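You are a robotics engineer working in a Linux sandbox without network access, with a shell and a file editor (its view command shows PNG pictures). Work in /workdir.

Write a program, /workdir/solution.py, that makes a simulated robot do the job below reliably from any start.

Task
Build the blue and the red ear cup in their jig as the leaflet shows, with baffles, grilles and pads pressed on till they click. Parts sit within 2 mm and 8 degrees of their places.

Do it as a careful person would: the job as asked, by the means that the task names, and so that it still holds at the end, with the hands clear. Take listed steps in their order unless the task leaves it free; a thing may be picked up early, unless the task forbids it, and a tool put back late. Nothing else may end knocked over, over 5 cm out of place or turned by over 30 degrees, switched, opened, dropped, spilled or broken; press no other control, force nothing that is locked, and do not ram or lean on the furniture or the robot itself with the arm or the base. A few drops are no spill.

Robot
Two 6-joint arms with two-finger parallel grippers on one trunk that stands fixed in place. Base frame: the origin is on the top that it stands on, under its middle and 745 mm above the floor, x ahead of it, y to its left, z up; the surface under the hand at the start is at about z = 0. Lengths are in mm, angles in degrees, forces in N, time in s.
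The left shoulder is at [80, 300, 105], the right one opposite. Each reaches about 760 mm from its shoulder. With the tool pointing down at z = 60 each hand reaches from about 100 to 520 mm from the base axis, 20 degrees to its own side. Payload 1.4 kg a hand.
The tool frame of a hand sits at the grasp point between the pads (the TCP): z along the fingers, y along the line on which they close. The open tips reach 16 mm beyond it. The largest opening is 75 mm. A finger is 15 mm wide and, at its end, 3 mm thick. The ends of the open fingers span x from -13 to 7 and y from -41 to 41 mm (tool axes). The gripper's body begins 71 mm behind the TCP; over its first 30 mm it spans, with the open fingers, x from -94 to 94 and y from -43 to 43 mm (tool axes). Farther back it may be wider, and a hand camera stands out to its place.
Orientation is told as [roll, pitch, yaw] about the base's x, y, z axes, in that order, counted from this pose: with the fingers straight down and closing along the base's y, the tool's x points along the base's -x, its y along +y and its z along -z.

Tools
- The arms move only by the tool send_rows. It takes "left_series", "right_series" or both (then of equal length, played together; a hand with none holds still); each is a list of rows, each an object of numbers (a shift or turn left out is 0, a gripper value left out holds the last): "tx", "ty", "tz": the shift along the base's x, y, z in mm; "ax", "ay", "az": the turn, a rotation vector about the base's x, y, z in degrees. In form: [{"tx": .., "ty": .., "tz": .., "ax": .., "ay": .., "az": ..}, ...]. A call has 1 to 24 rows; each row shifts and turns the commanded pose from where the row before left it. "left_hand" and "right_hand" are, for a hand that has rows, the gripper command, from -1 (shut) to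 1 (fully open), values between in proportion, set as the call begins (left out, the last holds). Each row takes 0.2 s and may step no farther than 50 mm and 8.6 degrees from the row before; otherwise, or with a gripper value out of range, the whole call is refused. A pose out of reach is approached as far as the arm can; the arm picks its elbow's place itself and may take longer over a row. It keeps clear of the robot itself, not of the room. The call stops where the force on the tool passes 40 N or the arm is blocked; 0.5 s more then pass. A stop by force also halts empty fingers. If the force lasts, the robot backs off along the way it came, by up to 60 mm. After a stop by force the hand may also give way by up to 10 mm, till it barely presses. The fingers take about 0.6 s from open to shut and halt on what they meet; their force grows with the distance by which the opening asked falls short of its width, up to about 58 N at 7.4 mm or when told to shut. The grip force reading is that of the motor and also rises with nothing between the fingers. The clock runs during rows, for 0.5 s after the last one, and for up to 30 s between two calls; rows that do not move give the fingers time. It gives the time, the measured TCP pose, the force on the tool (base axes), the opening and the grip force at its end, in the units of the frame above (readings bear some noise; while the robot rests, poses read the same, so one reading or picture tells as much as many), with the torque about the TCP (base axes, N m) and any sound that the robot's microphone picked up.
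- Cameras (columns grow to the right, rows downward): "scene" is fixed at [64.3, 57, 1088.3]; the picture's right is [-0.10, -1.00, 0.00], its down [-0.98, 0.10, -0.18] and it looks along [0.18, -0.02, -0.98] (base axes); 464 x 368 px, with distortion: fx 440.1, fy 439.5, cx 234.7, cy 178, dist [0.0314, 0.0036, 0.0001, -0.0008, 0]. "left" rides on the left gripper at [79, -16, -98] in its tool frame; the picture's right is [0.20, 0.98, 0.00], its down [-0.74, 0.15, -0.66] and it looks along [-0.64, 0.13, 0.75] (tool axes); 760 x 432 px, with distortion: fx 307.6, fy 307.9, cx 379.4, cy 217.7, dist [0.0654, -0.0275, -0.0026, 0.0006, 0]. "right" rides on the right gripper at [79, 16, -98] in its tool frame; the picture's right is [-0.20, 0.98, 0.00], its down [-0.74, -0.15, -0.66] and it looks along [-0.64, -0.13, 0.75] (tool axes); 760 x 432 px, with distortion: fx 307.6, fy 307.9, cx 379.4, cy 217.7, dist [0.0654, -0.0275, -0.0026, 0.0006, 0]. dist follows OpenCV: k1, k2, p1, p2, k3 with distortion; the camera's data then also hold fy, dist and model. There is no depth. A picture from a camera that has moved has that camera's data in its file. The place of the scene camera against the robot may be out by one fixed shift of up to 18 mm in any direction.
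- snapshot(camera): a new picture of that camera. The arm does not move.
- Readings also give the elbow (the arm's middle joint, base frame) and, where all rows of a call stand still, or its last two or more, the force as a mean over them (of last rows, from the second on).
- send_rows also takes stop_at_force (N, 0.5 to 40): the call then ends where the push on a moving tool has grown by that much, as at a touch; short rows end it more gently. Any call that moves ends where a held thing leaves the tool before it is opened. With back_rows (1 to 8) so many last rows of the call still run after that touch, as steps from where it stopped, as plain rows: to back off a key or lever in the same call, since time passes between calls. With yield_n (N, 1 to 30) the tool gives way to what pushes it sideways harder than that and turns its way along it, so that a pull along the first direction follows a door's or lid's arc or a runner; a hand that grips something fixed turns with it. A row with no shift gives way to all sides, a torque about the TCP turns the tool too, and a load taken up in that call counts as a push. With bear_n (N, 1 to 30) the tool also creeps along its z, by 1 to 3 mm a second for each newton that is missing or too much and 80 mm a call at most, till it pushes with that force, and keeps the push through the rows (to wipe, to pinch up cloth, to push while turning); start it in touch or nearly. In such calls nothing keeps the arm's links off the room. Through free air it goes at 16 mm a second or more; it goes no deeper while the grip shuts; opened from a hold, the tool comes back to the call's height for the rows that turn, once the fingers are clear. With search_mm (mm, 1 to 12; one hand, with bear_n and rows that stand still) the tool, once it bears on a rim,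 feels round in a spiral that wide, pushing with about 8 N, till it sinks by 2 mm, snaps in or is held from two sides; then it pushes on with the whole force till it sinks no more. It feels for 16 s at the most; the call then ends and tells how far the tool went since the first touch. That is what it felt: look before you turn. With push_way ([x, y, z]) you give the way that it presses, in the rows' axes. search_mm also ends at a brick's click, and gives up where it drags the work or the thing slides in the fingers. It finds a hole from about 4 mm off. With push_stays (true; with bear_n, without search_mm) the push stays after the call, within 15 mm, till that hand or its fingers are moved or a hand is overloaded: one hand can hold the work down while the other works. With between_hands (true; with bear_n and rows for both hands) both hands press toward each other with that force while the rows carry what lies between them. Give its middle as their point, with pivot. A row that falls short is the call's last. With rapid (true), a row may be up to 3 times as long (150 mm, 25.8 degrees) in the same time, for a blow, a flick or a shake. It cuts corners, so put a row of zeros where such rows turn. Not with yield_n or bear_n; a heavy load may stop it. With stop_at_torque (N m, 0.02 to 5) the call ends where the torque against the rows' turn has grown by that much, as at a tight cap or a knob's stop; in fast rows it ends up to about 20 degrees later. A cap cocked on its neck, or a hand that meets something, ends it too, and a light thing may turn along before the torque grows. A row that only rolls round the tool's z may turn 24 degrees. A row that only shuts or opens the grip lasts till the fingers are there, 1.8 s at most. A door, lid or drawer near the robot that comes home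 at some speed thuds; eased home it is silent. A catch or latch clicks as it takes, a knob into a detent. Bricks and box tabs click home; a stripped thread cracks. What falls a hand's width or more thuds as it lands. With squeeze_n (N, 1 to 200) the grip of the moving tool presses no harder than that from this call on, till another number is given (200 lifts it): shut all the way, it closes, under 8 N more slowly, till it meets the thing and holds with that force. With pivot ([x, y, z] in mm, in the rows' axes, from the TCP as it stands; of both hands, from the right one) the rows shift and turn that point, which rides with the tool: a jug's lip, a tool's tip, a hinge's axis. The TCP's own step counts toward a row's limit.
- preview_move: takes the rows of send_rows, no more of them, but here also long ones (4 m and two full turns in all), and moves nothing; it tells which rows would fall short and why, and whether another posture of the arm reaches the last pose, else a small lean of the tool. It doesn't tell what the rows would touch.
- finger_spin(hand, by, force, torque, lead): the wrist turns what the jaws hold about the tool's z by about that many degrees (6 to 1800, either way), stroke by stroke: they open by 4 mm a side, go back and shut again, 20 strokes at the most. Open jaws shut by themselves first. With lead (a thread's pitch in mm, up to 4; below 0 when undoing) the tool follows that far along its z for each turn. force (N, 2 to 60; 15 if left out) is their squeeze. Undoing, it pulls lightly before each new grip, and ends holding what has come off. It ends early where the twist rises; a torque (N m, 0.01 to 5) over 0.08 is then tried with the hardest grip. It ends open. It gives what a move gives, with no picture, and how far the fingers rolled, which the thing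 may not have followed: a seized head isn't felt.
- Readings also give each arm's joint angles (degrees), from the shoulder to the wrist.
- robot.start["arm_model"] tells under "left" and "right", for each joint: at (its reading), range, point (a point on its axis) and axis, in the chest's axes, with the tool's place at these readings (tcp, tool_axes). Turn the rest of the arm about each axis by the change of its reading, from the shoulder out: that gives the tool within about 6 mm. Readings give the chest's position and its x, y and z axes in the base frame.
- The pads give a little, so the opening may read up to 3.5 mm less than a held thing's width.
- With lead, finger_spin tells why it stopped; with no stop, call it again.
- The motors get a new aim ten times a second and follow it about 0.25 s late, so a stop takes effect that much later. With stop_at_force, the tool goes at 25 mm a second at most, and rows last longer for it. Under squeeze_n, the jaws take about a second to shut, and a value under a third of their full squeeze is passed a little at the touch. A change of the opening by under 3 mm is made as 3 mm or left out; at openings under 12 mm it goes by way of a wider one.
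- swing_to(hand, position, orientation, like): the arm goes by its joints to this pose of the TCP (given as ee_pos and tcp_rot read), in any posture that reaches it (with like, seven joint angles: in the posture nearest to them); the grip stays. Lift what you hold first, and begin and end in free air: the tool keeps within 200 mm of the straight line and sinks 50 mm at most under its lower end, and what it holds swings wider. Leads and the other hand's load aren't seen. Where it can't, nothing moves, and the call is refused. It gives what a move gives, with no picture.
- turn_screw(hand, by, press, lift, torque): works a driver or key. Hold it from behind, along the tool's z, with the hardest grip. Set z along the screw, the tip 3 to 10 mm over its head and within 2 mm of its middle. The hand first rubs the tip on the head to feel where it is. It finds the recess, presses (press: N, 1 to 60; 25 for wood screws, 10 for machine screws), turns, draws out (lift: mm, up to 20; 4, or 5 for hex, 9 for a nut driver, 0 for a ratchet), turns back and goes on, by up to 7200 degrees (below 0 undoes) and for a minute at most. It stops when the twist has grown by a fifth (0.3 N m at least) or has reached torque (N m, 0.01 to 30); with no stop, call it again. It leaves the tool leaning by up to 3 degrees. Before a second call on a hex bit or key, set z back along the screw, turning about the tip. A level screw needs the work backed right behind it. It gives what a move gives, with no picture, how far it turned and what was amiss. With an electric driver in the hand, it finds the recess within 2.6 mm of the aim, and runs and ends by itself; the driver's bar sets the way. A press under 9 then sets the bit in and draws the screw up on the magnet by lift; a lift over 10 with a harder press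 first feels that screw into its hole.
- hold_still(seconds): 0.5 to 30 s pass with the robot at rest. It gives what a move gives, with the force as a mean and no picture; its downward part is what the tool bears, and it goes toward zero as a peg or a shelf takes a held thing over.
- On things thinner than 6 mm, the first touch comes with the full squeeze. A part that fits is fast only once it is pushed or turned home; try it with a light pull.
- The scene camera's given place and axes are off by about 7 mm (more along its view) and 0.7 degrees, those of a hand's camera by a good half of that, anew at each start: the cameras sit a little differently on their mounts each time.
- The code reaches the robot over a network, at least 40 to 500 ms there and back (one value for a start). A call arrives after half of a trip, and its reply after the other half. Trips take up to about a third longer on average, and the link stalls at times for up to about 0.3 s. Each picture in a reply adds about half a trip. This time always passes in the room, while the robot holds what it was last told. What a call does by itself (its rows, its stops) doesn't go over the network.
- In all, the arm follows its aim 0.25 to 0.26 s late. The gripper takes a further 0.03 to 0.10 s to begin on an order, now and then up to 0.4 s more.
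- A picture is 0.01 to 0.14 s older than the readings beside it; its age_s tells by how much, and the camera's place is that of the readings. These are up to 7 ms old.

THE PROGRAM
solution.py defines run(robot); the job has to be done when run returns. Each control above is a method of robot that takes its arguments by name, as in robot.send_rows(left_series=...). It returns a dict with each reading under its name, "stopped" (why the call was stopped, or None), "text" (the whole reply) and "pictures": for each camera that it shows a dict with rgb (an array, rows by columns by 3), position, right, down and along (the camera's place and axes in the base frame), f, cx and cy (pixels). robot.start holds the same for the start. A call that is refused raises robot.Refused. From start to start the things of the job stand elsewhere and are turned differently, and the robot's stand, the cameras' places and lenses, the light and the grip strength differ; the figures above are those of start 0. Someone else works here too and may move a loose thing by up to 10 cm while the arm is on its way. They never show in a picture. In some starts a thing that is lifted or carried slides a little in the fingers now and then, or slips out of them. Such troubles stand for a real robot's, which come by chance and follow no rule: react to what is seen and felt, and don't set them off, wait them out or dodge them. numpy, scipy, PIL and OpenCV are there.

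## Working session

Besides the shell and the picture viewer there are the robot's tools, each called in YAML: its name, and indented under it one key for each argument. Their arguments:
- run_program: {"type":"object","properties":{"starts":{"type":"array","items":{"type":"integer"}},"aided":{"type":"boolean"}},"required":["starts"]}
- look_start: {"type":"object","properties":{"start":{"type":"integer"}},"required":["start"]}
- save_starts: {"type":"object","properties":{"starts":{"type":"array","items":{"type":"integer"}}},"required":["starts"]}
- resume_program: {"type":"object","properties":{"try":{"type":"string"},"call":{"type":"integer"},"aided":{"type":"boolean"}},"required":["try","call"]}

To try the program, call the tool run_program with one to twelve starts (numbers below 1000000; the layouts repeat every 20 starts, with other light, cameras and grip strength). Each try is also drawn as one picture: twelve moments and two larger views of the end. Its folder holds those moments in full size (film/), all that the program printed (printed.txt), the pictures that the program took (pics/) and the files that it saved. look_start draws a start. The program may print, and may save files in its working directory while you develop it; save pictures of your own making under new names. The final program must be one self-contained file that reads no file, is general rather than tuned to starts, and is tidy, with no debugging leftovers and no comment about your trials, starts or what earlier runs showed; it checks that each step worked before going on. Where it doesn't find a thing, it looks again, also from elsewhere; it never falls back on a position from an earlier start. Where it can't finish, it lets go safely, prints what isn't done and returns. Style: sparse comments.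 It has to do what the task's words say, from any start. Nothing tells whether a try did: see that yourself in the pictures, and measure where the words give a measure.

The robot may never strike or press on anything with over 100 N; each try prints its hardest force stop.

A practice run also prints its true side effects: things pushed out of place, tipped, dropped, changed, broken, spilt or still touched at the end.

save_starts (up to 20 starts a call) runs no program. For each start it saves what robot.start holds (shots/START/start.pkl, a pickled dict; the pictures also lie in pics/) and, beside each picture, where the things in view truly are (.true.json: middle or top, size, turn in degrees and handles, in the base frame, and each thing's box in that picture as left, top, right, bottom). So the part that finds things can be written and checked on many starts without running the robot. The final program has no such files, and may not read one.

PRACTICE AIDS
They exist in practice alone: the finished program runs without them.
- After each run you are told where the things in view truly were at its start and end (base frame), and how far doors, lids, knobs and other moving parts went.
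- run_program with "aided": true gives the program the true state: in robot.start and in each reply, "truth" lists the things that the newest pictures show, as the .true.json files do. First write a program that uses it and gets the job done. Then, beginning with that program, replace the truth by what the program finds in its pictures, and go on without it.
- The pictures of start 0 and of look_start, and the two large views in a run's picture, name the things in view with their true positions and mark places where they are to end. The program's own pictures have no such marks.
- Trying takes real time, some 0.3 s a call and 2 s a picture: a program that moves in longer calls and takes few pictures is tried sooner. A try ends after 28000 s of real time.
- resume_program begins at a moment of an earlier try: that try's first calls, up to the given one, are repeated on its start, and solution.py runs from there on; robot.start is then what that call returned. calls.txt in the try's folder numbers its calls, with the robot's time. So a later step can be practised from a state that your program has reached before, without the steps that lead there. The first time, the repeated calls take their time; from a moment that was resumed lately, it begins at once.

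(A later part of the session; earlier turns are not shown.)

```bash
cd /workdir; cat src/h_grasp.py src/j_main.py
```

```text
# ---------------------------------------------------------------- choosing grasps

# Width of the gripped wall, height of the fingertips on the part, squeeze, and the lean that suits the cup.
GRIPS = {"shell": (56, 10, 20, 4), "lens": (18, 3.0, 30, 17), "board": (9, 7.8, 30, 4), "baffle": (56, 1.1, 20, 4),
         "driver": (40, 6.2, 30, 4), "grille": (45, -0.5, 30, 4), "pad": (58, 2, 6, 4)}
# Height of each part's underside over the jig's plate, in the order of the leaflet.
SEATS = {"shell": 0.6, "lens": 0.2, "board": 6.3, "baffle": 20.9, "driver": 21.9, "grille": 28.9, "pad": 28.9}
# Heights over its seat: at which a part meets the rim that guides it, at which it may be let go, and the most at which it then rests.
MOUTHS = {"shell": (4.0, 1.8, 1.0), "lens": (2.9, 1.5, 1.0), "board": (4.9, 2.4, 1.0), "baffle": (3.9, 2.7, 2.4),
          "driver": (7.0, 5.0, 1.0), "grille": (5.0, 3.4, 2.4), "pad": (7.5, 4.8, 4.6)}
LEANS = (-30, -22, -14, -6, 0, 4, 9, 13, 17, 22, 28, 34, 40)
LET_GO = 6.0
NEST_ROOM = 45.0
# What is left to do for a lens that is let go at a tilt: up to 108 degrees it falls on its side, beyond that on its face.
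TILT_COSTS = ([0, 20, 45, 55, 60, 108, 112, 172, 177], [0, 1, 5, 8, 12, 12, 50, 50, 35])


class Hold:
    """A way to hold a part: the tool's pose in the part's frame."""

    def __init__(self, kind, azimuth, lean, rise=0.0):
        self.azimuth, self.lean, self.rise = azimuth, lean, rise
        self.width, tips = GRIPS[kind][:2]
        if kind == "board" and azimuth % 180:
            self.width = 13
        R, slant = hand_axes(azimuth, lean), (lean + 90) % 180 - 90
        along = 3.5 * np.clip(slant / 25, -1, 1)
        anchor, corner = [along, 0, TIP], (6.3 - abs(along)) * abs(np.sin(np.radians(slant)))
        if abs(lean) < 50:
            height = tips + rise + corner
        elif abs(lean) > 130:
            height = SHAPES[kind].height - 1.5 - rise - corner
        else:
            anchor, height = [0, 0, TIP - 5 + rise], SHAPES[kind].height * 0.64
        self.tool = frame(R, Z * height - R @ anchor)


def way_out(tool):
    """The steepest way up that keeps the fingers in their planes."""
    return unit(Z - tool[2, 1] * tool[:3, 1])


def hand_cost(bench, tool, gap, part, width=None):
    """How tight it is for the hand to come down to this pose, and to shut to this width; infinite where there is no room."""
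    ground, tips, body = bench.ground, apply(tool, finger_skin(gap)), apply(tool, hand_skin(gap))
    swept = np.vstack([tips] + [apply(tool, finger_skin(less)) for less in np.arange(width or gap, gap, 4)])
    if np.min(swept[:, 2] - ground.at(ground.fixed, swept)) < 0.7 or not bench.bulk_clears(body, [part], True):
        return np.inf
    room = bench.room_at(np.vstack([swept] + [tips + way_out(tool) * up for up in (4, 9, 15)]), [part])
    if room < 1.0:
        return np.inf
    beside = tips[:, None] + ring(3, 0, 4)
    on_step = np.mean(beside[..., 2] < ground.at(ground.fixed, beside))
    on_post = np.mean(ground.at(ground.unknown, beside) & (beside[..., 2] < POST_TOP + 1))
    return 6 / min(room, 10) - 0.6 + 3 * ramp(on_step, 0, 0.02) + 4 * ramp(on_post, 0, 0.05) + 5 * (not bench.bulk_clears(body, [part]))


def robot_cost(bench, arm, tool, gap=0.0):
    """Infinite unless the robot lets the hand come down to this pose, with some millimetres to spare."""
    if room_from_robot(bench, arm, tool) > 160:
        return 0.0
    bench.park(bench.other(arm))
    arm.widen(gap)
    angles, inward = bench.reach(arm, tool)[0], unit((arm.foot - tool[:3, 3]) * [1, 1, 0])
    above = bench.raised(arm, angles, 100)
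    for spare, cost in ((3, np.inf), (9, 3.0)):
        aims = [arm.angles + t * (above - arm.angles) for t in (0.25, 0.5, 0.75, 1)]
        for up in np.linspace(40, 0, 4):
            over = arm.nearest(shifted(tool, way_out(tool) * up + spare * inward), angles)
            aims += [over + [side, 0, 0, 0, 0, 0] + arm.lead[k] * [0, 1, 1, 1, 0, 0] for side, k in ((1, 0), (1, 1), (-1, 1), (-1, 0))]
        if not arm.allowed(aims):
            return cost
    return 0.0


def room_from_robot(bench, arm, tool):
    hand = apply(tool, [[0, 0, 0], [79, 0, -104], [-94, 0, -85]])[:, :2]
    return min(np.linalg.norm(hand - place[:2], axis=1).min() for place in (arm.foot, bench.other(arm).foot, 0 * Z))


def posture_cost(bench, arm, tool, rise=25):
    """How awkward this pose is for the arm; infinite where it, or the pose so far over it, is out of reach."""
    apart = room_from_robot(bench, arm, tool)
    angles, margin = bench.reach(arm, tool) if apart > 70 else (None, 0)
    if margin < 2.5 or bench.reach(arm, shifted(tool, rise * Z), angles)[1] < 2.5 or not bench.bulk_clears(arm_skin(arm, angles)):
        return np.inf
    return (6 / margin + 0.6 * (angles[5] / 90) ** 2 + 3 * ramp(angles[2], 135, 165) + 3 * ramp(-angles[2], -50, -25)
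            + 3 * ramp(-apart, -150, -70))


def lean_cost(tool):
    lean, roll = np.degrees(np.arcsin(np.clip([-tool[2, 0], tool[2, 1]], -1, 1)))
    if tool[2, 2] > -0.7 or not -35 < lean < 42 or abs(roll) > 32:
        return np.inf
    return ((lean - 3) / 24) ** 2 + (roll / 14) ** 2


def cheapest(options, *stages):
    """The best of these (cost, option) pairs; each stage adds a cost, and is asked only where that may matter."""
    heap = [(cost, i, 0, cost, option) for i, (cost, option) in enumerate(options) if cost < np.inf]
    heapq.heapify(heap)
    while heap:
        _, i, done, cost, option = heapq.heappop(heap)
        if done == len(stages):
            return cost, option
        cost += stages[done](option)
        if cost < np.inf:
            heapq.heappush(heap, (cost - 0.1 * (done + 1), i, done + 1, cost, option))
    return np.inf, None


def headings(arm, place, step=20):
    out = place - arm.foot
    return [(twist, np.degrees(np.arctan2(out[1], out[0])) + twist) for twist in range(-100, 101, step)]


def failure_cost(bench, part, arm, tool):
    """What speaks against a pose, from the attempts that failed there."""
    steps = [step_between(pose, tool) for kind, other, pose in bench.failed if other is arm and kind == part.kind]
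    return sum(1 + 2 * (np.linalg.norm(step[3:]) < 25) for step in steps if np.linalg.norm(step[:2]) < 25)


def righting_cost(bench, arm, part, pose):
    """For a lens that falls on its side from this pose: how hard it will be to take it so that it can be stood up."""
    if abs(pose[2, 2]) > 0.5:
        return 0.0
    centre = frame(p=Z * part.shape.height / 2)
    R = turn_onto(pose[:3, 2], pose[:3, 2] * [1, 1, 0]) @ pose[:3, :3]
    fallen = frame(R, np.r_[(pose @ centre)[:2, 3], part.shape.radius]) @ inverse(centre)
    holds = [Hold(part.kind, np.degrees(np.arctan2(R[2, 1], R[2, 0])) + side, lean) for side in (0, 180) for lean in (56, -50)]
    return min(20, cheapest([(0, fallen @ hold.tool) for hold in holds], lean_cost, lambda tool: posture_cost(bench, arm, tool),
                            lambda tool: hand_cost(bench, tool, holds[0].width + 14, part))[0])


def way_down(bench, arm, part, hold, poses):
    """The cheapest of these (cost, pose of the part) for letting go of it with this hold."""
    return cheapest([(cost + lean_cost(pose @ hold.tool) + failure_cost(bench, part, arm, pose @ hold.tool), pose) for cost, pose in poses],
                    lambda pose: hand_cost(bench, pose @ hold.tool, hold.width + LET_GO, part),
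                    lambda pose: posture_cost(bench, arm, pose @ hold.tool, 45 if part.kind in ("lens", "board") else 30),
                    lambda pose: righting_cost(bench, arm, part, pose),
                    lambda pose: robot_cost(bench, arm, pose @ hold.tool, hold.width + LET_GO))


def seat_poses(arm, part, hold, seat):
    seat, distance = shifted(seat, MOUTHS[part.kind][1] * Z), arm.distance_to(seat[:3, 3])
    cost = ((hold.lean - GRIPS[part.kind][3]) / 11) ** 2 + 6 * ramp(distance, 410, 510)
    if abs(hold.lean) > 41 or distance > 510:
        return []
    if part.kind == "board":
        return [(cost, seat @ frame(turn(Z * yaw))) for yaw in (90, -90)]
    return [(cost + abs(twist) / 400, frame(turn(Z * (heading - hold.azimuth)), seat[:3, 3]))
            for twist, heading in headings(arm, seat[:3, 3])]


def free_spots(bench, part, arms):
    """Places on the bare mat that these arms reach well, with their costs."""
    ground, radius = bench.ground, part.shape.radius
    places = ground.cells * [1, 1, 0]
    room = distance_transform_edt(~ground.unknown & (ground.fixed == 0)) * CELL
    for other in bench.parts:
        if other is not part:
            room = np.minimum(room, np.linalg.norm((places - other.middle)[..., :2], axis=-1) - other.shape.radius)
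    cost = np.where(room > radius + 8, 3 * ramp(radius + 30 - room, 0, 22), np.inf)
    if part.tilt > 60:
        cost += 8 * ramp(-room, -120, -20)
    for arm in arms:
        cost += ((np.linalg.norm(places - arm.foot, axis=-1) - 310) / 120) ** 4 + 3 * ramp(-places[..., 0], -150, -90)
    for middle in NEST_Y.values():
        cost[np.linalg.norm((places - apply(bench.jig, middle * Y))[..., :2], axis=-1) < NEST_ROOM + radius + 8] = np.inf
    spots = []
    while len(spots) < 5 and cost.min() < 25:
        index = np.unravel_index(np.argmin(cost), cost.shape)
        spots.append((cost[index], places[index]))
        cost[np.linalg.norm(places - places[index], axis=-1) < 45] = np.inf
    return spots


def lowest_of(pose, part, tool, width):
    """The lowest point of a part and the fingers that hold it, the tool given in its frame."""
    return apply(pose, np.vstack([part.shape.rims[:, :3], apply(tool, finger_skin(width + LET_GO))]))[:, 2].min()


def spot_poses(arm, part, hold, spots, most_tilt):
    """Ways to set a part down: as nearly upright as the hand can lean, or else upside down."""
    poses, turned_over = [], (hold.lean + 360) % 360 - 180
    for lean in {np.clip(hold.lean, *ends) for ends in ((-34, 41), (-22, 30))} | {np.clip(turned_over, -34, 41)}:
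        lying = Part(part.kind, None, frame(hand_axes(0, lean) @ hold.tool[:3, :3].T))
        if lying.tilt < most_tilt:
            lying.pose[:3, 3] = Z - np.r_[lying.middle[:2], lowest_of(lying.pose, part, hold.tool, hold.width)]
            poses += [(cost + abs(twist) / 400 + np.interp(lying.tilt, *TILT_COSTS), frame(turn(Z * heading), spot) @ lying.pose)
                      for cost, spot in spots for twist, heading in headings(arm, spot, 33)]
    return poses


class Move:
    """A plan to carry a part: with which arm and hold, how wide to open, and where to put it."""

    def __init__(self, arm, hold, tool):
        self.arm, self.hold, self.tool = arm, hold, tool
        self.opening = self.goal = None


def holds_of(part):
    if part.kind == "board":
        azimuths = range(0, 360, 90)
    else:
        up = part.pose[2, :3]
        azimuths = np.arange(0, 360, 15) + (np.degrees(np.arctan2(up[1], up[0])) if part.tilt > 5 else 0)
    leans = LEANS + (tuple(range(50, 181, 6)) + tuple(range(-50, -181, -6)) if part.kind == "lens" else ())
    return [Hold(part.kind, azimuth, lean, rise) for lean in leans for azimuth in azimuths for rise in (0, 1.9, 3.8)]


def plan_move(bench, part, goals):
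    """The cost and the plan of the best way to take a part to one of goals(arm, hold)."""
    moves, downs = [], {}
    arms = [arm for arm in bench.arms if arm.distance_to(part.middle) < 660]
    lying = shifted(part.pose, np.clip(-bench.ground.gap_under(part), 0, 3.5) * Z)
    for hold in holds_of(part):
        tool = lying @ hold.tool
        moves += [(lean_cost(tool) + 0.8 * hold.rise + failure_cost(bench, part, arm, tool), Move(arm, hold, tool)) for arm in arms]

    def putting(move):
        arm, hold = move.arm, move.hold
        key = (arm, hold.lean, hold.rise, hold.azimuth * (part.kind == "board"))
        if key not in downs:
            downs[key] = way_down(bench, arm, part, hold, goals(arm, hold)) + (hold,)
        cost, goal, first = downs[key]
        if goal is not None:
            move.goal = goal @ first.tool @ inverse(hold.tool)
        return cost

    def room(move):
        width = move.hold.width
        cost, move.opening = cheapest([(0, width + 14), (0.8, width + 9), (2.5, width + 5)],
                                      lambda gap: hand_cost(bench, move.tool, gap, part, width))
        return cost

    return cheapest(moves, lambda move: posture_cost(bench, move.arm, move.tool), room, putting,
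                    lambda move: robot_cost(bench, move.arm, move.tool, move.opening))


# ---------------------------------------------------------------- the job

def needed(bench):
    """The (kind, colour) pairs of the parts that are not known yet."""
    wanted = [(kind, colour if kind in ("shell", "baffle") else None) for kind in SEATS for colour in NEST_Y]
    for part in bench.parts + bench.covered:
        wanted.remove((part.kind, part.colour))
    return wanted


def take_stock(bench, pictures, middle=None):
    """Looks for the unknown parts in these pictures, about a place or on the whole top."""
    half = np.array([150, 150]) if middle is not None else np.array([335, TABLE_HALF])
    middle = middle[:2] if middle is not None else np.array([385, bench.jig[1, 3]])
    found = find_parts(needed(bench), pictures, bench.ground, bench.parts, middle - half, middle + half)
    for part in found:
        bench.ground.account_for(part)
        part.sought = pictures is not bench.pictures
        trace("found", part.kind, part.colour, part.middle.round(1), round(part.tilt), round(part.agreement, 2))  # DEV
    bench.parts += found


def look_about(bench, arm, place):
    """Pictures of a place from several sides."""
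    out = place - arm.foot
    distance, bearing = np.hypot(*out[:2]), np.degrees(np.arctan2(out[1], out[0])) * arm.sign
    lean = float(np.clip((distance - 330) / 9, 0, 25))
    taken = []
    for twist, height in ((0, 150), (60, 130), (-60, 130)):
        if bench.visit(arm, np.clip(distance, 200, 400), bearing, height, twist * (1 - lean / 40), lean, gap=0):
            taken.append(arm.look())
    return taken


def look_again(bench):
    pictures = []
    for arm in bench.arms:
        bench.park(bench.other(arm))
        pictures += look_round(bench, arm)
    take_stock(bench, pictures)


def look_in_cup(bench, arm, lost, colour):
    seat = seat_of(bench, colour, lost.kind)[:3, 3]
    views = [look_at_cup(bench, arm, colour) for _ in range(3) if hand_over(bench, arm, colour, arm.heading + 55)]
    fits = [fit_at(lost.kind, lost.colour, place, views, lambda part: part.lowest - seat[2], bench.parts)
            for place in [seat, *(seat + ring(11, 0, 5))]]
    part = max(filter(None, fits), key=lambda p: p.agreement, default=None)
    trace("in cup", part and (part.kind, part.agreement, part.middle.round(1), part.tilt))  # DEV
    if part and part.agreement > 0.55:
        part.sought, part.clicked = True, lost.clicked
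        bench.parts.append(part)


def search(bench, kind, colour):
    """Looks for lost parts: where they were last seen, in a cup there, and all over the top."""
    while bench.lost:
        part = bench.lost.pop()
        arm = nearest_arm(bench, part.middle)
        bench.park(bench.other(arm))
        take_stock(bench, look_about(bench, arm, part.middle), part.middle)
        for cup in NEST_Y:
            if (part.kind, part.colour) in needed(bench) and np.linalg.norm((part.pose - seat_of(bench, cup, kind))[:2, 3]) < 50:
                look_in_cup(bench, arm, part, cup)
        if (part.kind, part.colour) in needed(bench):
            look_again(bench)
    if not loose(bench, kind, colour):
        look_again(bench)
    if not loose(bench, kind, colour):
        raise Trouble("no %s was found for the %s cup" % (kind, colour))


def loose(bench, kind, colour):
    """The loose parts that would do: first one that lies in the cup, then those on its side."""
    return sorted((p for p in bench.parts if p.kind == kind and p.colour in (None, colour) and not p.cup),
                  key=lambda p: (not near_seat(bench, p, colour), -p.middle[1] * NEST_Y[colour]))


def nearest_arm(bench, place):
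    return min(bench.arms, key=lambda arm: arm.distance_to(place))


def plan_aside(bench, part, taker=None):
    """The best move of a part to a free place from which the taker can get it."""
    spots = {arm: free_spots(bench, part, [arm, taker or arm]) for arm in bench.arms}
    return plan_move(bench, part, lambda arm, hold: spot_poses(arm, part, hold, spots[arm], part.tilt + 4))


def move_aside(bench, part, move):
    trace("plan aside", part.kind, part.middle.round(), move and (move.arm.side, move.hold.azimuth, move.hold.lean, move.goal[:3, 3].round()))  # DEV
    if move is None:
        raise lose(bench, part)
    take(bench, part, move)
    part.shunts += 1
    if not carry(bench, move.arm, move.goal):
        raise Trouble("there is no clear way to a free place")
    set_down(bench, move.arm, move.goal)


def free_hand(bench, arm):
    """Puts down what the hand still holds: on a free place, or else where it is."""
    part, hold = arm.held, Hold(arm.held.kind, 0, 0)
    hold.tool, hold.width = inverse(arm.in_hand), arm.width
    hold.lean = np.degrees(np.arctan2(-hold.tool[2, 0], -hold.tool[2, 2]))
    poses = spot_poses(arm, part, hold, free_spots(bench, part, [arm]), 181)
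    for _ in range(3):
        goal = way_down(bench, arm, part, hold, poses)[1]
        if goal is not None and carry(bench, arm, goal):
            return set_down(bench, arm, goal)
        poses = [(cost, pose) for cost, pose in poses if pose is not goal]
    for _ in range(3):
        if arm.sink(40):
            break
    let_go(arm, 35)


def advance(bench, kind, colour):
    """Makes one move toward having this kind of part in the cup."""
    trace("step", bench, kind, colour)  # DEV
    search(bench, kind, colour)
    seat, part = seat_of(bench, colour, kind), loose(bench, kind, colour)[0]
    arm = nearest_arm(bench, seat[:3, 3])
    for other in bench.parts:
        if not other.cup and other is not part and np.linalg.norm((other.middle - seat[:3, 3])[:2]) < NEST_ROOM + other.shape.radius:
            return move_aside(bench, other, plan_aside(bench, other)[1])
    if near_seat(bench, part, colour) and (part.clicked or not part.checked):
        bench.park(bench.other(arm))
        if hand_over(bench, arm, colour, arm.heading):
            return send_home(bench, arm, part, colour, False)
    cost, move = plan_move(bench, part, lambda arm, hold: seat_poses(arm, part, hold, seat))
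    trace("plan", kind, colour, part.middle.round(), round(cost, 1), move and (move.arm.side, move.hold.azimuth, move.hold.lean))  # DEV
    if cost > 6:
        cost_aside, aside = plan_aside(bench, part, arm)
        if cost_aside + 4 + 5 * part.shunts < cost:
            return move_aside(bench, part, aside)
    if move is None:
        other = min((p for p in beside(bench, part) if not p.cup), default=part, key=lambda p: np.linalg.norm(p.middle - part.middle))
        return move_aside(bench, other, None if other is part else plan_aside(bench, other)[1])
    take(bench, part, move)
    snaps = move.arm.snaps
    bench.failed.append((kind, move.arm, move.goal @ move.hold.tool))
    Insertion(bench, move.arm, colour, move.goal[:3, :3]).run()
    part.clicked = kind in CLICKING and move.arm.snaps > snaps
    if move.arm.distance_to(seat[:3, 3]) < 420:
        send_home(bench, move.arm, part, colour, True)
    else:
        bench.park(move.arm)


def clear_hands(bench):
    """Takes the hands up and empties them."""
    for arm in bench.arms:
        if arm.held:
            arm.held.pose = arm.pose @ arm.in_hand
            arm.fingers(0, rest=5)
            if arm.gap < 1.5:
                lose(bench, arm.held)
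                arm.held = None
            elif not gripping(arm):
                arm.width = arm.gap + 1.5
        if arm.pose[2, 3] < 70:
            arm.move(shifted(arm.pose, (75 - arm.pose[2, 3]) * Z), pace=8, rest=2)
        if arm.held:
            free_hand(bench, arm)


def survey(bench):
    for arm in bench.arms:
        if arm.pose[0, 3] > 330:
            arm.move(shifted(arm.pose, [-130, 0, 35]))
    for arm in bench.arms:
        if not arm.calibrated:
            bench.park(bench.other(arm))
            get_bearings(bench, arm)
            bench.pictures += look_round(bench, arm)
            arm.calibrated = True
    bench.ground = Ground(bench.jig, bench.pictures)
    take_stock(bench, bench.pictures)
    if needed(bench):
        look_again(bench)


def persist(bench, attempts, step, done):
    """Repeats a step till its aim is reached, clearing the hands after each mishap."""
    troubled = False
    for _ in range(attempts):
        if done():
            break
        try:
            if troubled:
                clear_hands(bench)
            troubled = False
            step()
        except (Trouble, bench.robot.Refused) as trouble:
            print("Trying again:", trouble)
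            trace("TROUBLE", trouble)  # DEV
            troubled = True
    return done()


def withdraw(bench):
    clear_hands(bench)
    for arm in bench.arms:
        bench.park(arm)


def run(robot):
    bench = Bench(robot)
    trace("bench", bench)  # DEV
    steps = [(kind, colour) for kind in SEATS for colour in NEST_Y]
    if persist(bench, 3, lambda: survey(bench), lambda: bool(bench.parts)):
        while steps and persist(bench, 14, lambda: advance(bench, *steps[0]),
                                lambda: steps[0] in [(p.kind, p.cup) for p in bench.parts + bench.covered]):
            steps.pop(0)
    persist(bench, 3, lambda: withdraw(bench), lambda: all(arm.parked is arm.angles and not arm.held for arm in bench.arms))
    print("Not done: " + ", ".join("%s %s" % step[::-1] for step in steps) if steps else "Both cups are built.")
```

```bash
cd /workdir; cat src/e_parts.py | head -150
```

```text
# ---------------------------------------------------------------- the parts

MATERIALS = [None, "tint", "white", "green", "gold", "black", "grey", "mirror", "pale"]


def likeness(material, colour):
    """How well white-balanced colours suit a material, from 0 to 1."""
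    total = colour.sum(-1) + 15
    r, g, b = np.moveaxis(colour, -1, 0) / total
    if material == "light":
        return np.log(total + 15)
    if material == "mirror":
        return np.full(total.shape, 0.7)
    if material == "blue":
        return ramp(b - r, 0.08, 0.22) * ramp(b - g, 0.0, 0.08)
    if material == "red":
        return ramp(r - g, 0.15, 0.3)
    if material == "gold":
        return ramp(g - b, 0.08, 0.14) * ramp(r - g, -0.02, 0.02) * ramp(g - r, -0.25, -0.18)
    if material == "green":
        return ramp(g - r, 0.08, 0.16) * ramp(g - b, 0.135, 0.19)
    if material == "mat":
        return ramp(g - r, 0.05, 0.1) * ramp(g - b, 0.02, 0.06)
    if material == "wood":
        return ramp(g - b, 0.03, 0.05) * (r > g) * (r - g < 0.07) * (g - b < 0.11) * ramp(total, 170, 230)
    if material == "snow":
        return likeness("white", colour) * (1 - likeness("wood", colour))
    neutral = 1 - ramp(np.ptp([r, g, b], axis=0), 0.07, 0.17)
    if material == "pale":
        return np.maximum(neutral * ramp(total, -60, 220), 0.7 * ramp(np.maximum(r, b) - g, 0.02, 0.06))
    if material == "black":
        return neutral * (1 - ramp(total, 170, 300))
    return neutral * (1 if material == "shaded" else ramp(total, 110, 220))


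class Shape:
    """A turned part. Its profile runs round the solid part, outward along the bottom: (r, z, material, sharp)."""

    CELL = 0.1

    def __init__(self, profile, block=None):
        self.corners = np.array([p[:2] for p in profile], float)
        self.radius, self.height = self.corners[:, 0].max(), max(self.corners[:, 1].max(), block[2][1] if block else 0)
        self.faces = np.roll(self.corners, -1, 0) - self.corners
        self.normals = unit(self.faces[:, ::-1] * [1, -1])
        self.block = block
        cells = np.stack(np.meshgrid(np.arange(0, self.radius + 1, self.CELL), np.arange(-1, self.height + 1, self.CELL)), -1)
        offsets = cells[:, :, None] - self.corners
        along = np.clip(np.sum(offsets * self.faces, -1) / np.sum(self.faces ** 2, -1), 0, 1)
        nearest = np.argmin(np.linalg.norm(offsets - along[..., None] * self.faces, axis=-1), -1)
        solid = np.zeros(cells.shape[:2], np.uint8)
        cv2.fillPoly(solid, [np.int32((self.corners + [0, 1]) / self.CELL)], 1)
        self.section = solid * np.uint8([MATERIALS.index(p[2]) for p in profile])[nearest]
        self.distances = self.CELL * cv2.distanceTransform(np.pad(1 - solid, ((120, 120), (0, 120)), constant_values=1), cv2.DIST_L2, 5)
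        rims = []
        for i, (r, z, _, sharp) in enumerate(profile):
            if r > 0 and sharp >= 0:
                out = ring(1, 0, int(np.clip(2.4 * r, 20, 60)))
                sides = [out * n[0] + Z * n[1] for n in self.normals[[i - 1, i]]]
                rims.append(np.c_[out * r + Z * z, np.cross(Z, out), *sides, np.full(len(out), sharp)])
        if block:
            rims += list(self.block_rims())
        self.rims = np.vstack(rims)

    def block_rims(self):
        long, short, (low, high), wall = self.block
        for inset, way in ((0, 1), (wall, -1)):
            corners = np.array([[1, 1, 0], [-1, 1, 0], [-1, -1, 0], [1, -1, 0], [1, 1, 0]]) * [long - inset, short - inset, 0]
            for a, b in zip(corners, corners[1:]):
                out = np.cross(unit(b - a), Z)
                edges = [(a + high * Z, b + high * Z, Z, way * out, 1)]
                if way > 0:
                    edges += [(a + low * Z, b + low * Z, Z, out, 1), (b + low * Z, b + high * Z, out, unit(b - a), 0)]
                for first, last, one, other, sharp in edges:
                    points, ways = spread([first, last], [int(np.linalg.norm(last - first) / 1.6)], 0.1)
                    yield np.c_[points, ways, np.tile(np.r_[one, other, sharp], (len(points), 1))]

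    def material_at(self, points):
        x, y, z = np.moveaxis(points, -1, 0)
        rows, columns = self.section.shape
        found = self.section[np.clip((z + 1) / self.CELL + 0.5, 0, rows - 1).astype(int),
                             np.minimum(np.hypot(x, y) / self.CELL + 0.5, columns - 1).astype(int)]
        if self.block:
            long, short, (low, high), _ = self.block
            found[(np.abs(x) < long) & (np.abs(y) < short) & (z > low) & (z < high)] = MATERIALS.index("white")
        return found

    def distance(self, points):
        """How far points lie from the part, up to about 12 mm."""
        x, y, z = np.moveaxis(points, -1, 0)
        rows, columns = self.distances.shape
        found = self.distances[np.clip((z + 13) / self.CELL + 0.5, 0, rows - 1).astype(int),
                               np.minimum(np.hypot(x, y) / self.CELL + 0.5, columns - 1).astype(int)]
        if self.block:
            long, short, (low, high), _ = self.block
            found = np.minimum(found, np.linalg.norm(np.maximum(
                np.abs(points - Z * (low + high) / 2) - [long, short, (high - low) / 2], 0), axis=-1))
        return found

    def cast(self, eye, points):
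        """The material that rays from the eye through these points meet, and how far before the points."""
        rays = unit(points - eye)
        size = np.hypot(self.radius, self.height / 2)
        lengths = (rays @ (Z * self.height / 2 - eye))[:, None] + np.arange(-size, size, 0.6)
        met = self.material_at(np.float32(eye) + np.float32(rays)[:, None] * np.float32(lengths)[..., None])
        first = np.arange(len(rays)), np.argmax(met > 0, 1)
        return met[first], np.where(met[first] > 0, np.linalg.norm(points - eye, axis=1) - lengths[first], -np.inf)

    def edges(self, eye):
        """Points and directions of the edges seen from the eye, with the material on either side."""
        points, ways, one, other, sharp = np.split(self.rims, [3, 6, 9, 12], 1)
        facing = [np.sum((eye - points) * n, 1) > 0 for n in (one, other)]
        chosen = (facing[0] != facing[1]) | (facing[0] & (sharp[:, 0] > 0))
        points, ways = [points[chosen]], [ways[chosen]]
        for corner, face, (out, up) in zip(self.corners, self.faces, self.normals):
            cosine = (out * corner[0] - up * (eye[2] - corner[1])) / (out * np.hypot(*eye[:2]) + 1e-9)
            if abs(cosine) < 1 and out > 0.2:
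                count = int(np.linalg.norm(face) / 1.5)
                for side in (1, -1):
                    R = turn(Z * np.degrees(np.arctan2(eye[1], eye[0]) + side * np.arccos(cosine)))[:, ::2]
                    points.append((corner + (np.arange(count)[:, None] + 0.5) / max(count, 1) * face) @ R.T)
                    ways.append(np.tile(R @ unit(face), (count, 1)))
        points, ways = np.vstack(points), np.vstack(ways)
        across = unit(np.cross(ways, points - eye))
        materials, before = self.cast(eye, np.vstack([points - 0.4 * across, points + 0.4 * across]))
        seen = before.reshape(2, -1).max(0) < 5
        return points[seen], across[seen], materials.reshape(2, -1).T[seen]


def profile_of(material, *corners):
    return [(c[0], c[1], c[3] if len(c) > 3 else material, c[2] if len(c) > 2 else 0) for c in corners]


SHAPES = {
    "shell": Shape(profile_of("tint", (6.25, 0), (23.3, 0, 1), (26.3, 4.9), (27.4, 7.6), (28, 17), (28, 24.2, 1), (25.2, 24.2, 1),
                              (25.2, 16), (24.4, 8), (22.1, 2.5), (6.25, 2.5))),
    "lens": Shape(profile_of("white", (0, 0), (4.9, 0, 1), (5.8, 1), (5.8, 3), (9.1, 3, 1, "pale"), (9.1, 11, 1), (3.7, 11, 1),
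                             (2.8, 10.1, 1), (2.8, 5), (0, 5))),
    "board": Shape(profile_of("green", (0, 0, 0, "white"), (1.5, 0, 0, "white"), (2.5, 1.2, 0, "white"), (2.5, 4.9, -1), (15, 4.9),
                              (15, 6), (0, 6)), block=(6.7, 4.7, (6.0, 14.0), 1.4)),
    "baffle": Shape(profile_of("tint", (10.4, 0), (23.8, 0), (25, 1), (25, 3.9, -1), (28, 3.9), (28, 8), (10.4, 8, 1))),
    "driver": Shape(profile_of("black", (0, 0), (10, 0), (10, 7, -1), (20, 7), (20, 11.5), (18.3, 12.1, 1, "gold"), (0, 12.1))),
    "grille": Shape(profile_of("grey", (20.9, 0, 0, "mirror"), (22.5, 0, 0, "mirror"), (22.5, 6.8, 1), (21.9, 7.5), (0, 7.5), (0, 6.3), (20.9, 6.3, -1))),
    "pad": Shape(profile_of("black", (22.5, 0), (28.2, 0), (29, 3.8), (29, 10), (28.1, 12.2), (26.1, 14.8), (21.8, 17), (18.7, 15.7),
                            (15.7, 12.4), (15.4, 8.2), (22.5, 7.5, -1))),
}
CLOSED_CUP = Shape(profile_of("tint", (0, 0), (23.3, 0), (26.3, 4.9), (27.4, 7.6), (28, 17), (28, 28.3, 1), (10.4, 28.3, 1), (10.4, 20), (0, 20)))


class Part:
```

```bash
cd /workdir; cat dev/devtools.py dev/fin.py dev/jolt.py dev/bias.py dev/ins.py
```

```text
import numpy as np, pickle, time, glob, os, sys, types
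def source(dev=True):
    s=''.join(open(f).read() for f in sorted(glob.glob('/workdir/src/[a-z]_*.py')))
    if not dev: s=''.join(l for l in s.splitlines(True) if not l.rstrip().endswith('# DEV'))
    return s
def load():
    m=types.ModuleType('sol'); sys.modules['sol']=m
    src=source(); open('/tmp/sol_%d.py'%os.getpid(),'w').write(src)
    exec(compile(src,'/tmp/sol_%d.py'%os.getpid(),'exec'),m.__dict__); return m
class Rec:
    def __init__(s,m,robot):
        s.m=m; s.robot=robot; s.f=open('log.txt','w',buffering=1); s.t0=time.time(); s.pics=[]; s.sends=[]; s.sights=[]; m.trace=s; s.n=0; s.truth=None; s.troubles=0; s.most=7; s.cap=4000
        np.set_printoptions(precision=2,suppress=True,linewidth=220)
        s.truths=[]; snap=robot.snapshot
        def snapshot(**k):
            r=snap(**k); s.truths.append(r.get('truth')); return r
        robot.snapshot=snapshot
        s.calls=0
        def counted(f):
            def g(**k):
                s.calls+=1; return f(**k)
            return g
        for name in ('snapshot','send_rows','preview_move','swing_to','hold_still'): setattr(robot,name,counted(getattr(robot,name)))
    def __call__(s,kind,*a):
        if kind=='bench': s.bench=a[0]; return
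        if kind=='step':
            b=a[0]; s.f.write(f'step {a[1]} {a[2]} call {s.calls}\n'); os.makedirs('state',exist_ok=True)
            if not os.path.exists('state/ground.pkl'): pickle.dump(b.ground,open('state/ground.pkl','wb'))
            ids={id(v):k for k,v in dict(s.m.SHAPES,closed=s.m.CLOSED_CUP,robot=s.robot,ground=b.ground,pictures=b.pictures).items()}
            class P(pickle.Pickler):
                def persistent_id(_,o): return 'reply' if any(o is x.reply for x in b.arms) else ids.get(id(o))
            with open(f'state/{s.calls}.pkl','wb') as f: P(f).dump(b)
            return
        if kind=='picture':
            p,d=a; p.index=len(s.pics); s.pics.append(p); s.f.write(f'  pic {p.index} {p.arm.side}\n'); return
        if kind=='sight':
            part,p,step=a; s.sights.append((p.index,part.kind,part.colour,s.m.inverse(p.pose)@part.pose,part.agreement))
            T=[t for t in s.truths[p.index] or [] if KIND.get(t['name'])==part.kind]
            t=T and min(T,key=lambda t:np.linalg.norm(t['centre']-part.middle))
            s.f.write(f"  sight {part.kind} pic {p.index} agr {part.agreement:.2f} at {part.middle.round(1)} tilt {part.tilt:.1f} moved {step[:3].round(1)}"+(f" TRUE {t['centre']} t{t['tilt']} y{t['yaw']}" if t else '')+"\n"); return
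        if kind=='send':
            arm,aims,before,r,o=a; s.n+=1
            ex=[l for l in r['text'].split('\n') if not l.startswith(('left_','right_','chest','time_s')) and 'joints allow' not in l]
            s.truth=r.get('truth',s.truth)
            s.sends.append((arm.side,aims[-1],before,arm.angles,arm.force,arm.moment,r['time_s']))
            T=arm.pose
            s.f.write(f"    {r['time_s']:.0f}s {arm.side[0]} n{len(aims)} tip {(T[:3,3]+16*T[:3,2]).round(1)} F {arm.force} gap {arm.gap} {o if o else ''} {ex if ex else ''}\n"); return
        if kind=='clear': return
        s.f.write(f'[{time.time()-s.t0:.0f}] '+kind+' '+' '.join(str(x) for x in a)+'\n')
        s.troubles+=kind=='TROUBLE'
        if s.troubles>=s.most or time.time()-s.t0>s.cap: s.most=s.cap=1e9; raise SystemError('dev guard')
    def save(s,bench,**more):
        for a in bench.arms: a.robot=a.reply=None
        r=bench.robot; bench.robot=None
        for p in s.pics:
            for k in('free','cache','unspeckled'): p.__dict__.pop(k,None)
        pickle.dump(dict(bench=bench,pics=s.pics,sends=s.sends,sights=s.sights,truths=s.truths,start={k:v for k,v in s.robot.start.items()},**more),open('data.pkl','wb'))
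def unpickle(run):
    d=pickle.load(open(f'/workdir/runs/{run}/data.pkl','rb'))
    m=sys.modules['sol']; b=d['bench']
    for p in d['pics']:
        if not hasattr(p,'lag'): p.lag=p.slack*m.LAG
    if len(b.arms[0].errors)==26:
        for arm in b.arms: arm.gains=np.ones(3,np.float32); e=arm.errors; arm.errors=np.r_[e[:12],np.zeros(10),e[20:25]]
        b.jig=m.calibrate(b.arms,d['pics'],b.jig)
        for arm in b.arms: m.balance_colours(arm,[p for p in d['pics'] if p.arm is arm and p.jig_view is not None],b.jig)
    for p in d['pics']: p.free=p.free_of_hand()
    return d
KIND={'cup shell':'shell','lamp lens':'lens','round lamp board':'board','speaker driver':'driver','baffle ring':'baffle','speaker grille':'grille','ear pad':'pad'}
def truth_parts(m,truth):
    out=[]; seen={}
    for t in truth:
        k=KIND.get(t['name'])
        if k is None: continue
        n=seen[k]=seen.get(k,-1)+1
        p=m.Part(k,('blue','red')[n%2] if k in('shell','baffle') else None,m.frame(m.turn([0,0,t['yaw']]),np.array(t['centre'])-[0,0,m.SHAPES[k].height/2]))
        if t['tilt']==0: p.pose[2,3]=t['foot_top_z'][0]
        p.t=t; out.append(p)
    return out
def layout_truth(n):
    import json
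    return (lambda d:d if isinstance(d,list) else d['things'])(json.load(open(f'/workdir/shots/{n%20}/pics/000_scene.true.json')))
def overlay(m,pic,part,size=300,half=None,gamma=.7,others=()):
    import cv2
    c=pic.project(part.middle); h=half or (part.shape.radius+7)*pic.scale_at(part.middle)*1.15; k=size/2/h
    im=cv2.warpAffine(pic.raw,np.array([[k,0,size/2-k*c[0]],[0,k,size/2-k*c[1]]]),(size,size),flags=cv2.INTER_CUBIC)
    im=((im/255.)**gamma*255).astype(np.uint8)
    f=part.match(pic,part.pose,1.5,others)
    for q,e,w in zip(pic.project(m.apply(part.pose,f[:,:3])),f[:,6],f[:,7]):
        cv2.circle(im,tuple(np.int32((k*(q-c)+size/2)*4)),5,(255,255,0) if w>.3 and abs(e)<.9 else (255,0,255),-1,cv2.LINE_AA,2)
    return im
def sheet(ims,cols,path='/tmp/v.png'):
    import cv2
    ims=list(ims)
    while len(ims)%cols: ims.append(ims[0]*0)
    cv2.imwrite(path,np.vstack([np.hstack(ims[i:i+cols]) for i in range(0,len(ims),cols)])[...,::-1])

def restore(m,robot,run,call):
    d=f'/workdir/runs/{run}/state/'
    known=dict(m.SHAPES,closed=m.CLOSED_CUP,robot=robot,ground=pickle.load(open(d+'ground.pkl','rb')),pictures=[],reply=robot.start)
    class U(pickle.Unpickler):
        def persistent_load(_,k): return known[k]
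    b=U(open(d+f'{call}.pkl','rb')).load()
    m.Bench=lambda robot:b; m.survey=lambda bench:None
    return b
"""true final state of the parts in each cup, and the first picture at which a seated lens or board was upset"""
import sys,glob,os,pickle; sys.path.insert(0,'/workdir/dev')
import devtools as D, numpy as np
m=D.load()
Z=dict(shell=20,lens=13.5,board=21,baffle=33,driver=36,grille=41,pad=46)
for pat in sys.argv[1:]:
  for run in sorted(glob.glob(f'/workdir/runs/{pat}*')):
    if not os.path.exists(run+'/data.pkl'): continue
    d=pickle.load(open(run+'/data.pkl','rb')); b=d['bench']
    if not d['truths'] or not d['truths'][-1]: continue
    out=[]
    for c in ('blue','red'):
        seat=m.seat_of(b,c,'shell')[:3,3]; last={}; ok={}; upset={}
        for i,T in enumerate(d['truths']):
            here={D.KIND[t['name']]:t for t in T if t['name'] in D.KIND and np.hypot(*(t['centre']-seat)[:2])<12 and abs(t['centre'][2]-Z[D.KIND[t['name']]])<6}
            for k,t in here.items():
                if 'shell' not in here: continue
                off=np.array(t['centre'])-np.r_[here['shell']['centre'][:2],Z[k]]
                good=np.hypot(*off[:2])<1.6 and abs(off[2])<1.1 and t['tilt']<4 and (k!='board' or abs(abs(t['yaw'])-90)<6)
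                last[k]=(good,off,t['tilt'],t['yaw'],i)
                if ok.get(k) and not good and k in('lens','board') and 'baffle' in here: upset.setdefault(k,i)
                ok[k]=ok.get(k) or good
        out.append(c+': '+' '.join((k[:2] if k!='board' else f"bo{v[3]:.0f}")+('' if v[0] else f'!{v[1]}t{v[2]}y{v[3]}') for k,v in sorted(last.items(),key=lambda kv:list(Z).index(kv[0])))+(f' upset {upset}' if upset else ''))
    print(os.path.basename(run),' | '.join(out))
"""which actions turn or upset a seated board"""
import sys,glob,os,pickle,re,collections; sys.path.insert(0,'/workdir/dev')
import devtools as D, numpy as np
m=D.load(); S=collections.defaultdict(list)
for pat in sys.argv[1:]:
  for run in sorted(glob.glob(f'/workdir/runs/{pat}*')):
    if not os.path.exists(run+'/data.pkl'): continue
    d=pickle.load(open(run+'/data.pkl','rb')); b=d['bench']
    if not d['truths'] or not d['truths'][-1]: continue
    acts={}; cur=set(); plan=None
    for l in open(run+'/log.txt'):
        g=re.match(r'  pic (\d+)',l)
        if g: acts[int(g[1])]=[plan,cur]; cur=set(); k=int(g[1]); continue
        g=re.search(r'\] plan (\w+) (blue|red)',l)
        if g: plan=(g[1],g[2])
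        for w in ('dipped','press','squared','settle'):
            if '] '+w in l: cur.add(w)
        if '_hand' in l: cur.add('hand')
        if '] felt' in l: acts[k][1].add('felt')
    for c in ('blue','red'):
        seat=m.seat_of(b,c,'shell')[:3,3]; prev=None
        for i,T in enumerate(d['truths']):
            plan,a=acts.get(i,(None,0))
            t=[t for t in T if t['name']=='round lamp board' and np.hypot(*(t['centre']-seat)[:2])<5 and abs(t['centre'][2]-21)<4]
            if not t: continue
            t=t[0]
            if prev and prev[0]==i-1 and prev[1]['tilt']<3 and plan and plan[1]==c:
                what='press' if 'press' in a else 'feel' if 'felt' in a else 'sink' if 'dipped' in a else 'open' if 'hand' in a else 'hover' if 'settle' in a else 'other'
                S[(list(m.SEATS).index(plan[0]),plan[0],what)].append(99 if t['tilt']>10 else abs((t['yaw']-prev[1]['yaw']+180)%360-180))
            prev=(i,t)
for k,v in sorted(S.items()):
    v=np.array(v); print(k[1:],len(v),'upset',(v==99).sum(),'rms %.1f'%np.sqrt(np.mean(v[v<99]**2)),'>=3:',sorted(int(x) for x in v[(v>=3)&(v<99)]))
"""believed less true place of the held part against its shell, at the last aim before each sink"""
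import sys,glob,os,pickle,re,collections; sys.path.insert(0,'/workdir/dev')
import devtools as D, numpy as np
m=D.load(); S=collections.defaultdict(list)
ZT=dict(shell=20,lens=13.5,board=21,baffle=33,driver=36,grille=41,pad=46)
for pat in sys.argv[1:]:
  for run in sorted(glob.glob(f'/workdir/runs/{pat}*')):
    if not os.path.exists(run+'/data.pkl'): continue
    d=pickle.load(open(run+'/data.pkl','rb')); b=d['bench']
    if not d['truths'] or not d['truths'][-1]: continue
    seen=[]
    for l in open(run+'/log.txt'):
        g=re.search(r'\] plan (\w+) (blue|red)',l)
        if g: kind,c=g[1],g[2]; first=True; seen=[]
        g=re.match(r'  sight (\w+) pic (\d+) agr \S+ at \[(.*?)\]',l)
        if g and g[1]==kind and (not seen or seen[-1][0]!=int(g[2])): seen.append((int(g[2]),np.array(g[3].split(),float)))
        if '] aim' in l and first and kind!='shell':
            first=False; i,est=seen[-1]; seat=m.seat_of(b,c,kind)[:3,3]+[0,0,m.SHAPES[kind].height/2]
            near=lambda k:min((t for t in d['truths'][i] if D.KIND.get(t['name'])==k),key=lambda t:np.linalg.norm(t['centre']-est),default=None)
            t,sh=near(kind),near('shell')
            if t is None or sh is None: continue
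            e=(est-seat)-(np.array(t['centre'])-np.r_[sh['centre'][:2],ZT[kind]])
            ray=m.unit(est-d['pics'][i].pose[:3,3]); a=m.unit(ray*[1,1,0])
            if np.abs(e).max()<8: S[kind].append([e@a,e@np.cross(m.Z,a)*d['pics'][i].arm.sign,e[2],d['pics'][i].arm.sign])
for k,v in S.items():
    v=np.array(v)
    for s in (1,-1):
        w=v[v[:,3]==s,:3]; print(k,s,len(w),'along, side, z: mean',w.mean(0).round(2),'sd',w.std(0).round(2),'range along',w[:,0].min().round(1),w[:,0].max().round(1))
"""ins.py RUN..: one line for each insertion"""
import sys,glob,re
num=lambda s:[float(x) for x in re.findall(r'-?\d+\.?\d*(?:e-?\d+)?',s)]
for r in sys.argv[1:]:
  for run in sorted(glob.glob(f'/workdir/runs/*{r}*')):
    print(run.split('/')[-1]); line=''; t=0; t0=0
    for l in open(run+'/log.txt'):
        k=re.match(r'\s+(\d+)s ',l)
        if k:
            t=int(k[1])
            if 'heard' in l: line+=' <'+re.search(r"heard: (\w+)",l)[1]+('' if 'snap' not in l else ' %.0f'%num(l.split(' F ')[1])[2])+'>'
            continue
        w=l.split()
        if len(w)<2 or not l.startswith('['): continue
        if w[1]=='plan':
            if line: print(f'{line} {t-t0}s')
            line=' '+' '.join(w[2:4])+(' '+re.search(r"'(l|r)",l)[1] if "('" in l else ''); t0=t
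        if w[1]=='felt': line+=f' f{float(w[2]):.1f}'
        if w[1]=='slid': line+=' S'
        if w[1]=='sunk': v=num(l.split(w[2],1)[1]); line+=f' h{v[3]:.1f}'+(f't{v[4]:.0f}' if v[4]>4 else '')
        if w[1]=='rests': v=num(l.split(w[2],1)[1]); line+=f' r({v[4]:.1f},{v[5]:.1f},t{v[3]:.0f})'
        if w[1] in('TROUBLE','EXC'): line+=' !'+' '.join(w[2:])[:40]
    print(f'{line} {t-t0}s end {t}')
```

```bash
cd /workdir; ls runs | tail -70 | tr '\n' ' '; echo; time python dev/jolt.py 02[5-9] 03[0-7]; time python dev/fin.py 030 03[1-6]
```

```text
012_start22 012_start23 012_start26 012_start35 012_start38 013_start21 014_start21 015_start21 016_start21 017_start21 018_start21 018_start22 019_start22 020_start21 020_start22 021_start22 022_start22 023_start22 025_start41 025_start42 025_start43 025_start44 026_start45 026_start46 026_start47 026_start48 027_start49 027_start50 027_start51 027_start52 028_start53 028_start54 028_start55 028_start56 029_start57 029_start58 029_start59 029_start60 030_start64 030_start68 030_start70 030_start72 030_start76 030_start77 030_start78 030_start79 031_start64 032_start64 033_start64 034_start64 035_start0 036_start61 036_start62 036_start63 036_start65 036_start66 036_start77 036_start78 036_start79 037_start77 038_start63 038_start67 038_start69 038_start71 038_start73 038_start74 038_start75 038_start97 039_start67 039_start73 
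('board', 'open') 61 upset 0 rms 0.8 >=3: []
('board', 'other') 1 upset 0 rms 0.0 >=3: []
('board', 'press') 1 upset 0 rms 0.0 >=3: []
('baffle', 'hover') 151 upset 1 rms 0.0 >=3: []
('baffle', 'open') 204 upset 0 rms 0.3 >=3: []
('baffle', 'other') 124 upset 0 rms 0.0 >=3: []
('baffle', 'press') 56 upset 0 rms 0.2 >=3: []
('baffle', 'sink') 62 upset 3 rms 1.5 >=3: [3, 3, 3, 4, 4, 4, 5]
('driver', 'feel') 74 upset 0 rms 0.4 >=3: []
('driver', 'hover') 293 upset 0 rms 0.3 >=3: [3]
('driver', 'open') 235 upset 0 rms 0.5 >=3: [3, 3]
('driver', 'other') 129 upset 0 rms 0.0 >=3: []
('driver', 'sink') 117 upset 0 rms 0.6 >=3: []
('grille', 'feel') 6 upset 0 rms 1.2 >=3: [3]
('grille', 'hover') 216 upset 0 rms 0.3 >=3: [3]
('grille', 'open') 147 upset 0 rms 0.3 >=3: []
('grille', 'other') 103 upset 0 rms 0.0 >=3: []
('grille', 'press') 42 upset 0 rms 0.3 >=3: []
('grille', 'sink') 87 upset 0 rms 1.9 >=3: [4, 7, 15]
('pad', 'hover') 134 upset 0 rms 0.2 >=3: []
('pad', 'open') 127 upset 0 rms 0.0 >=3: []
('pad', 'other') 98 upset 0 rms 0.0 >=3: []
('pad', 'press') 46 upset 0 rms 0.2 >=3: []
('pad', 'sink') 49 upset 0 rms 1.1 >=3: [3, 3, 3, 4]
030_start64 blue: sh le bo89 ba dr gr pa | red: sh le bo-81![1. 2. 1.]t36y-81.0 ba dr gr pa upset {'board': 121}
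030_start68 blue: sh le bo-88 ba dr gr pa | red: sh le![ 0.  -2.   2.5]t35y40.0 bo78![-1.  3.  0.]t35y78.0 ba dr gr pa upset {'lens': 122, 'board': 122}
030_start70 blue: sh le bo87 ba dr gr pa | red: sh le bo-90 ba dr gr pa
030_start72 blue: sh le bo-90 ba dr gr pa | red: sh le bo87 ba dr gr pa
030_start76 blue: sh le bo-85 ba dr gr pa | red: sh le bo91 ba dr gr pa
030_start77 blue: sh le bo-86 ba dr gr pa | red: sh le bo-88 ba dr gr pa
030_start78 blue: sh le bo90 | red: sh le
030_start79 blue: sh le bo79![0. 0. 0.]t0y79.0 ba dr gr pa upset {'board': 113} | red: sh le bo86 ba dr gr pa
036_start61 blue: sh le bo-94 ba dr gr pa | red: sh le bo-91 ba dr gr pa
036_start62 blue: sh le bo-87 ba dr gr pa | red: sh le bo-90 ba dr gr pa
036_start63 blue: sh le bo-89 ba | red: sh le bo-89 ba![-1. -2.  2.]t3y-48.0
036_start65 blue: sh le bo-89 ba dr gr pa | red: sh le bo104![-1.  0.  0.]t0y104.0 ba dr gr pa upset {'board': 173}
036_start66 blue: sh le bo75![-2.  1.  1.]t28y75.0 ba dr gr pa upset {'board': 122} | red: sh le bo89 ba dr gr pa
036_start77 blue: sh le bo-93 ba dr gr pa | red: sh le bo-88 ba dr gr pa
036_start78 blue: sh le bo90 ba dr gr pa | red: sh le![ 0.  -2.   2.5]t36y-24.0 bo-87![-1.  3.  1.]t36y-87.0 ba dr gr pa upset {'lens': 135, 'board': 135}
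036_start79 blue: sh le bo91 ba dr gr pa | red: sh le bo90 ba dr gr pa
real	0m3.787s
user	0m1.637s
sys	0m1.501s

real	0m2.271s
user	0m1.446s
sys	0m0.676s
```

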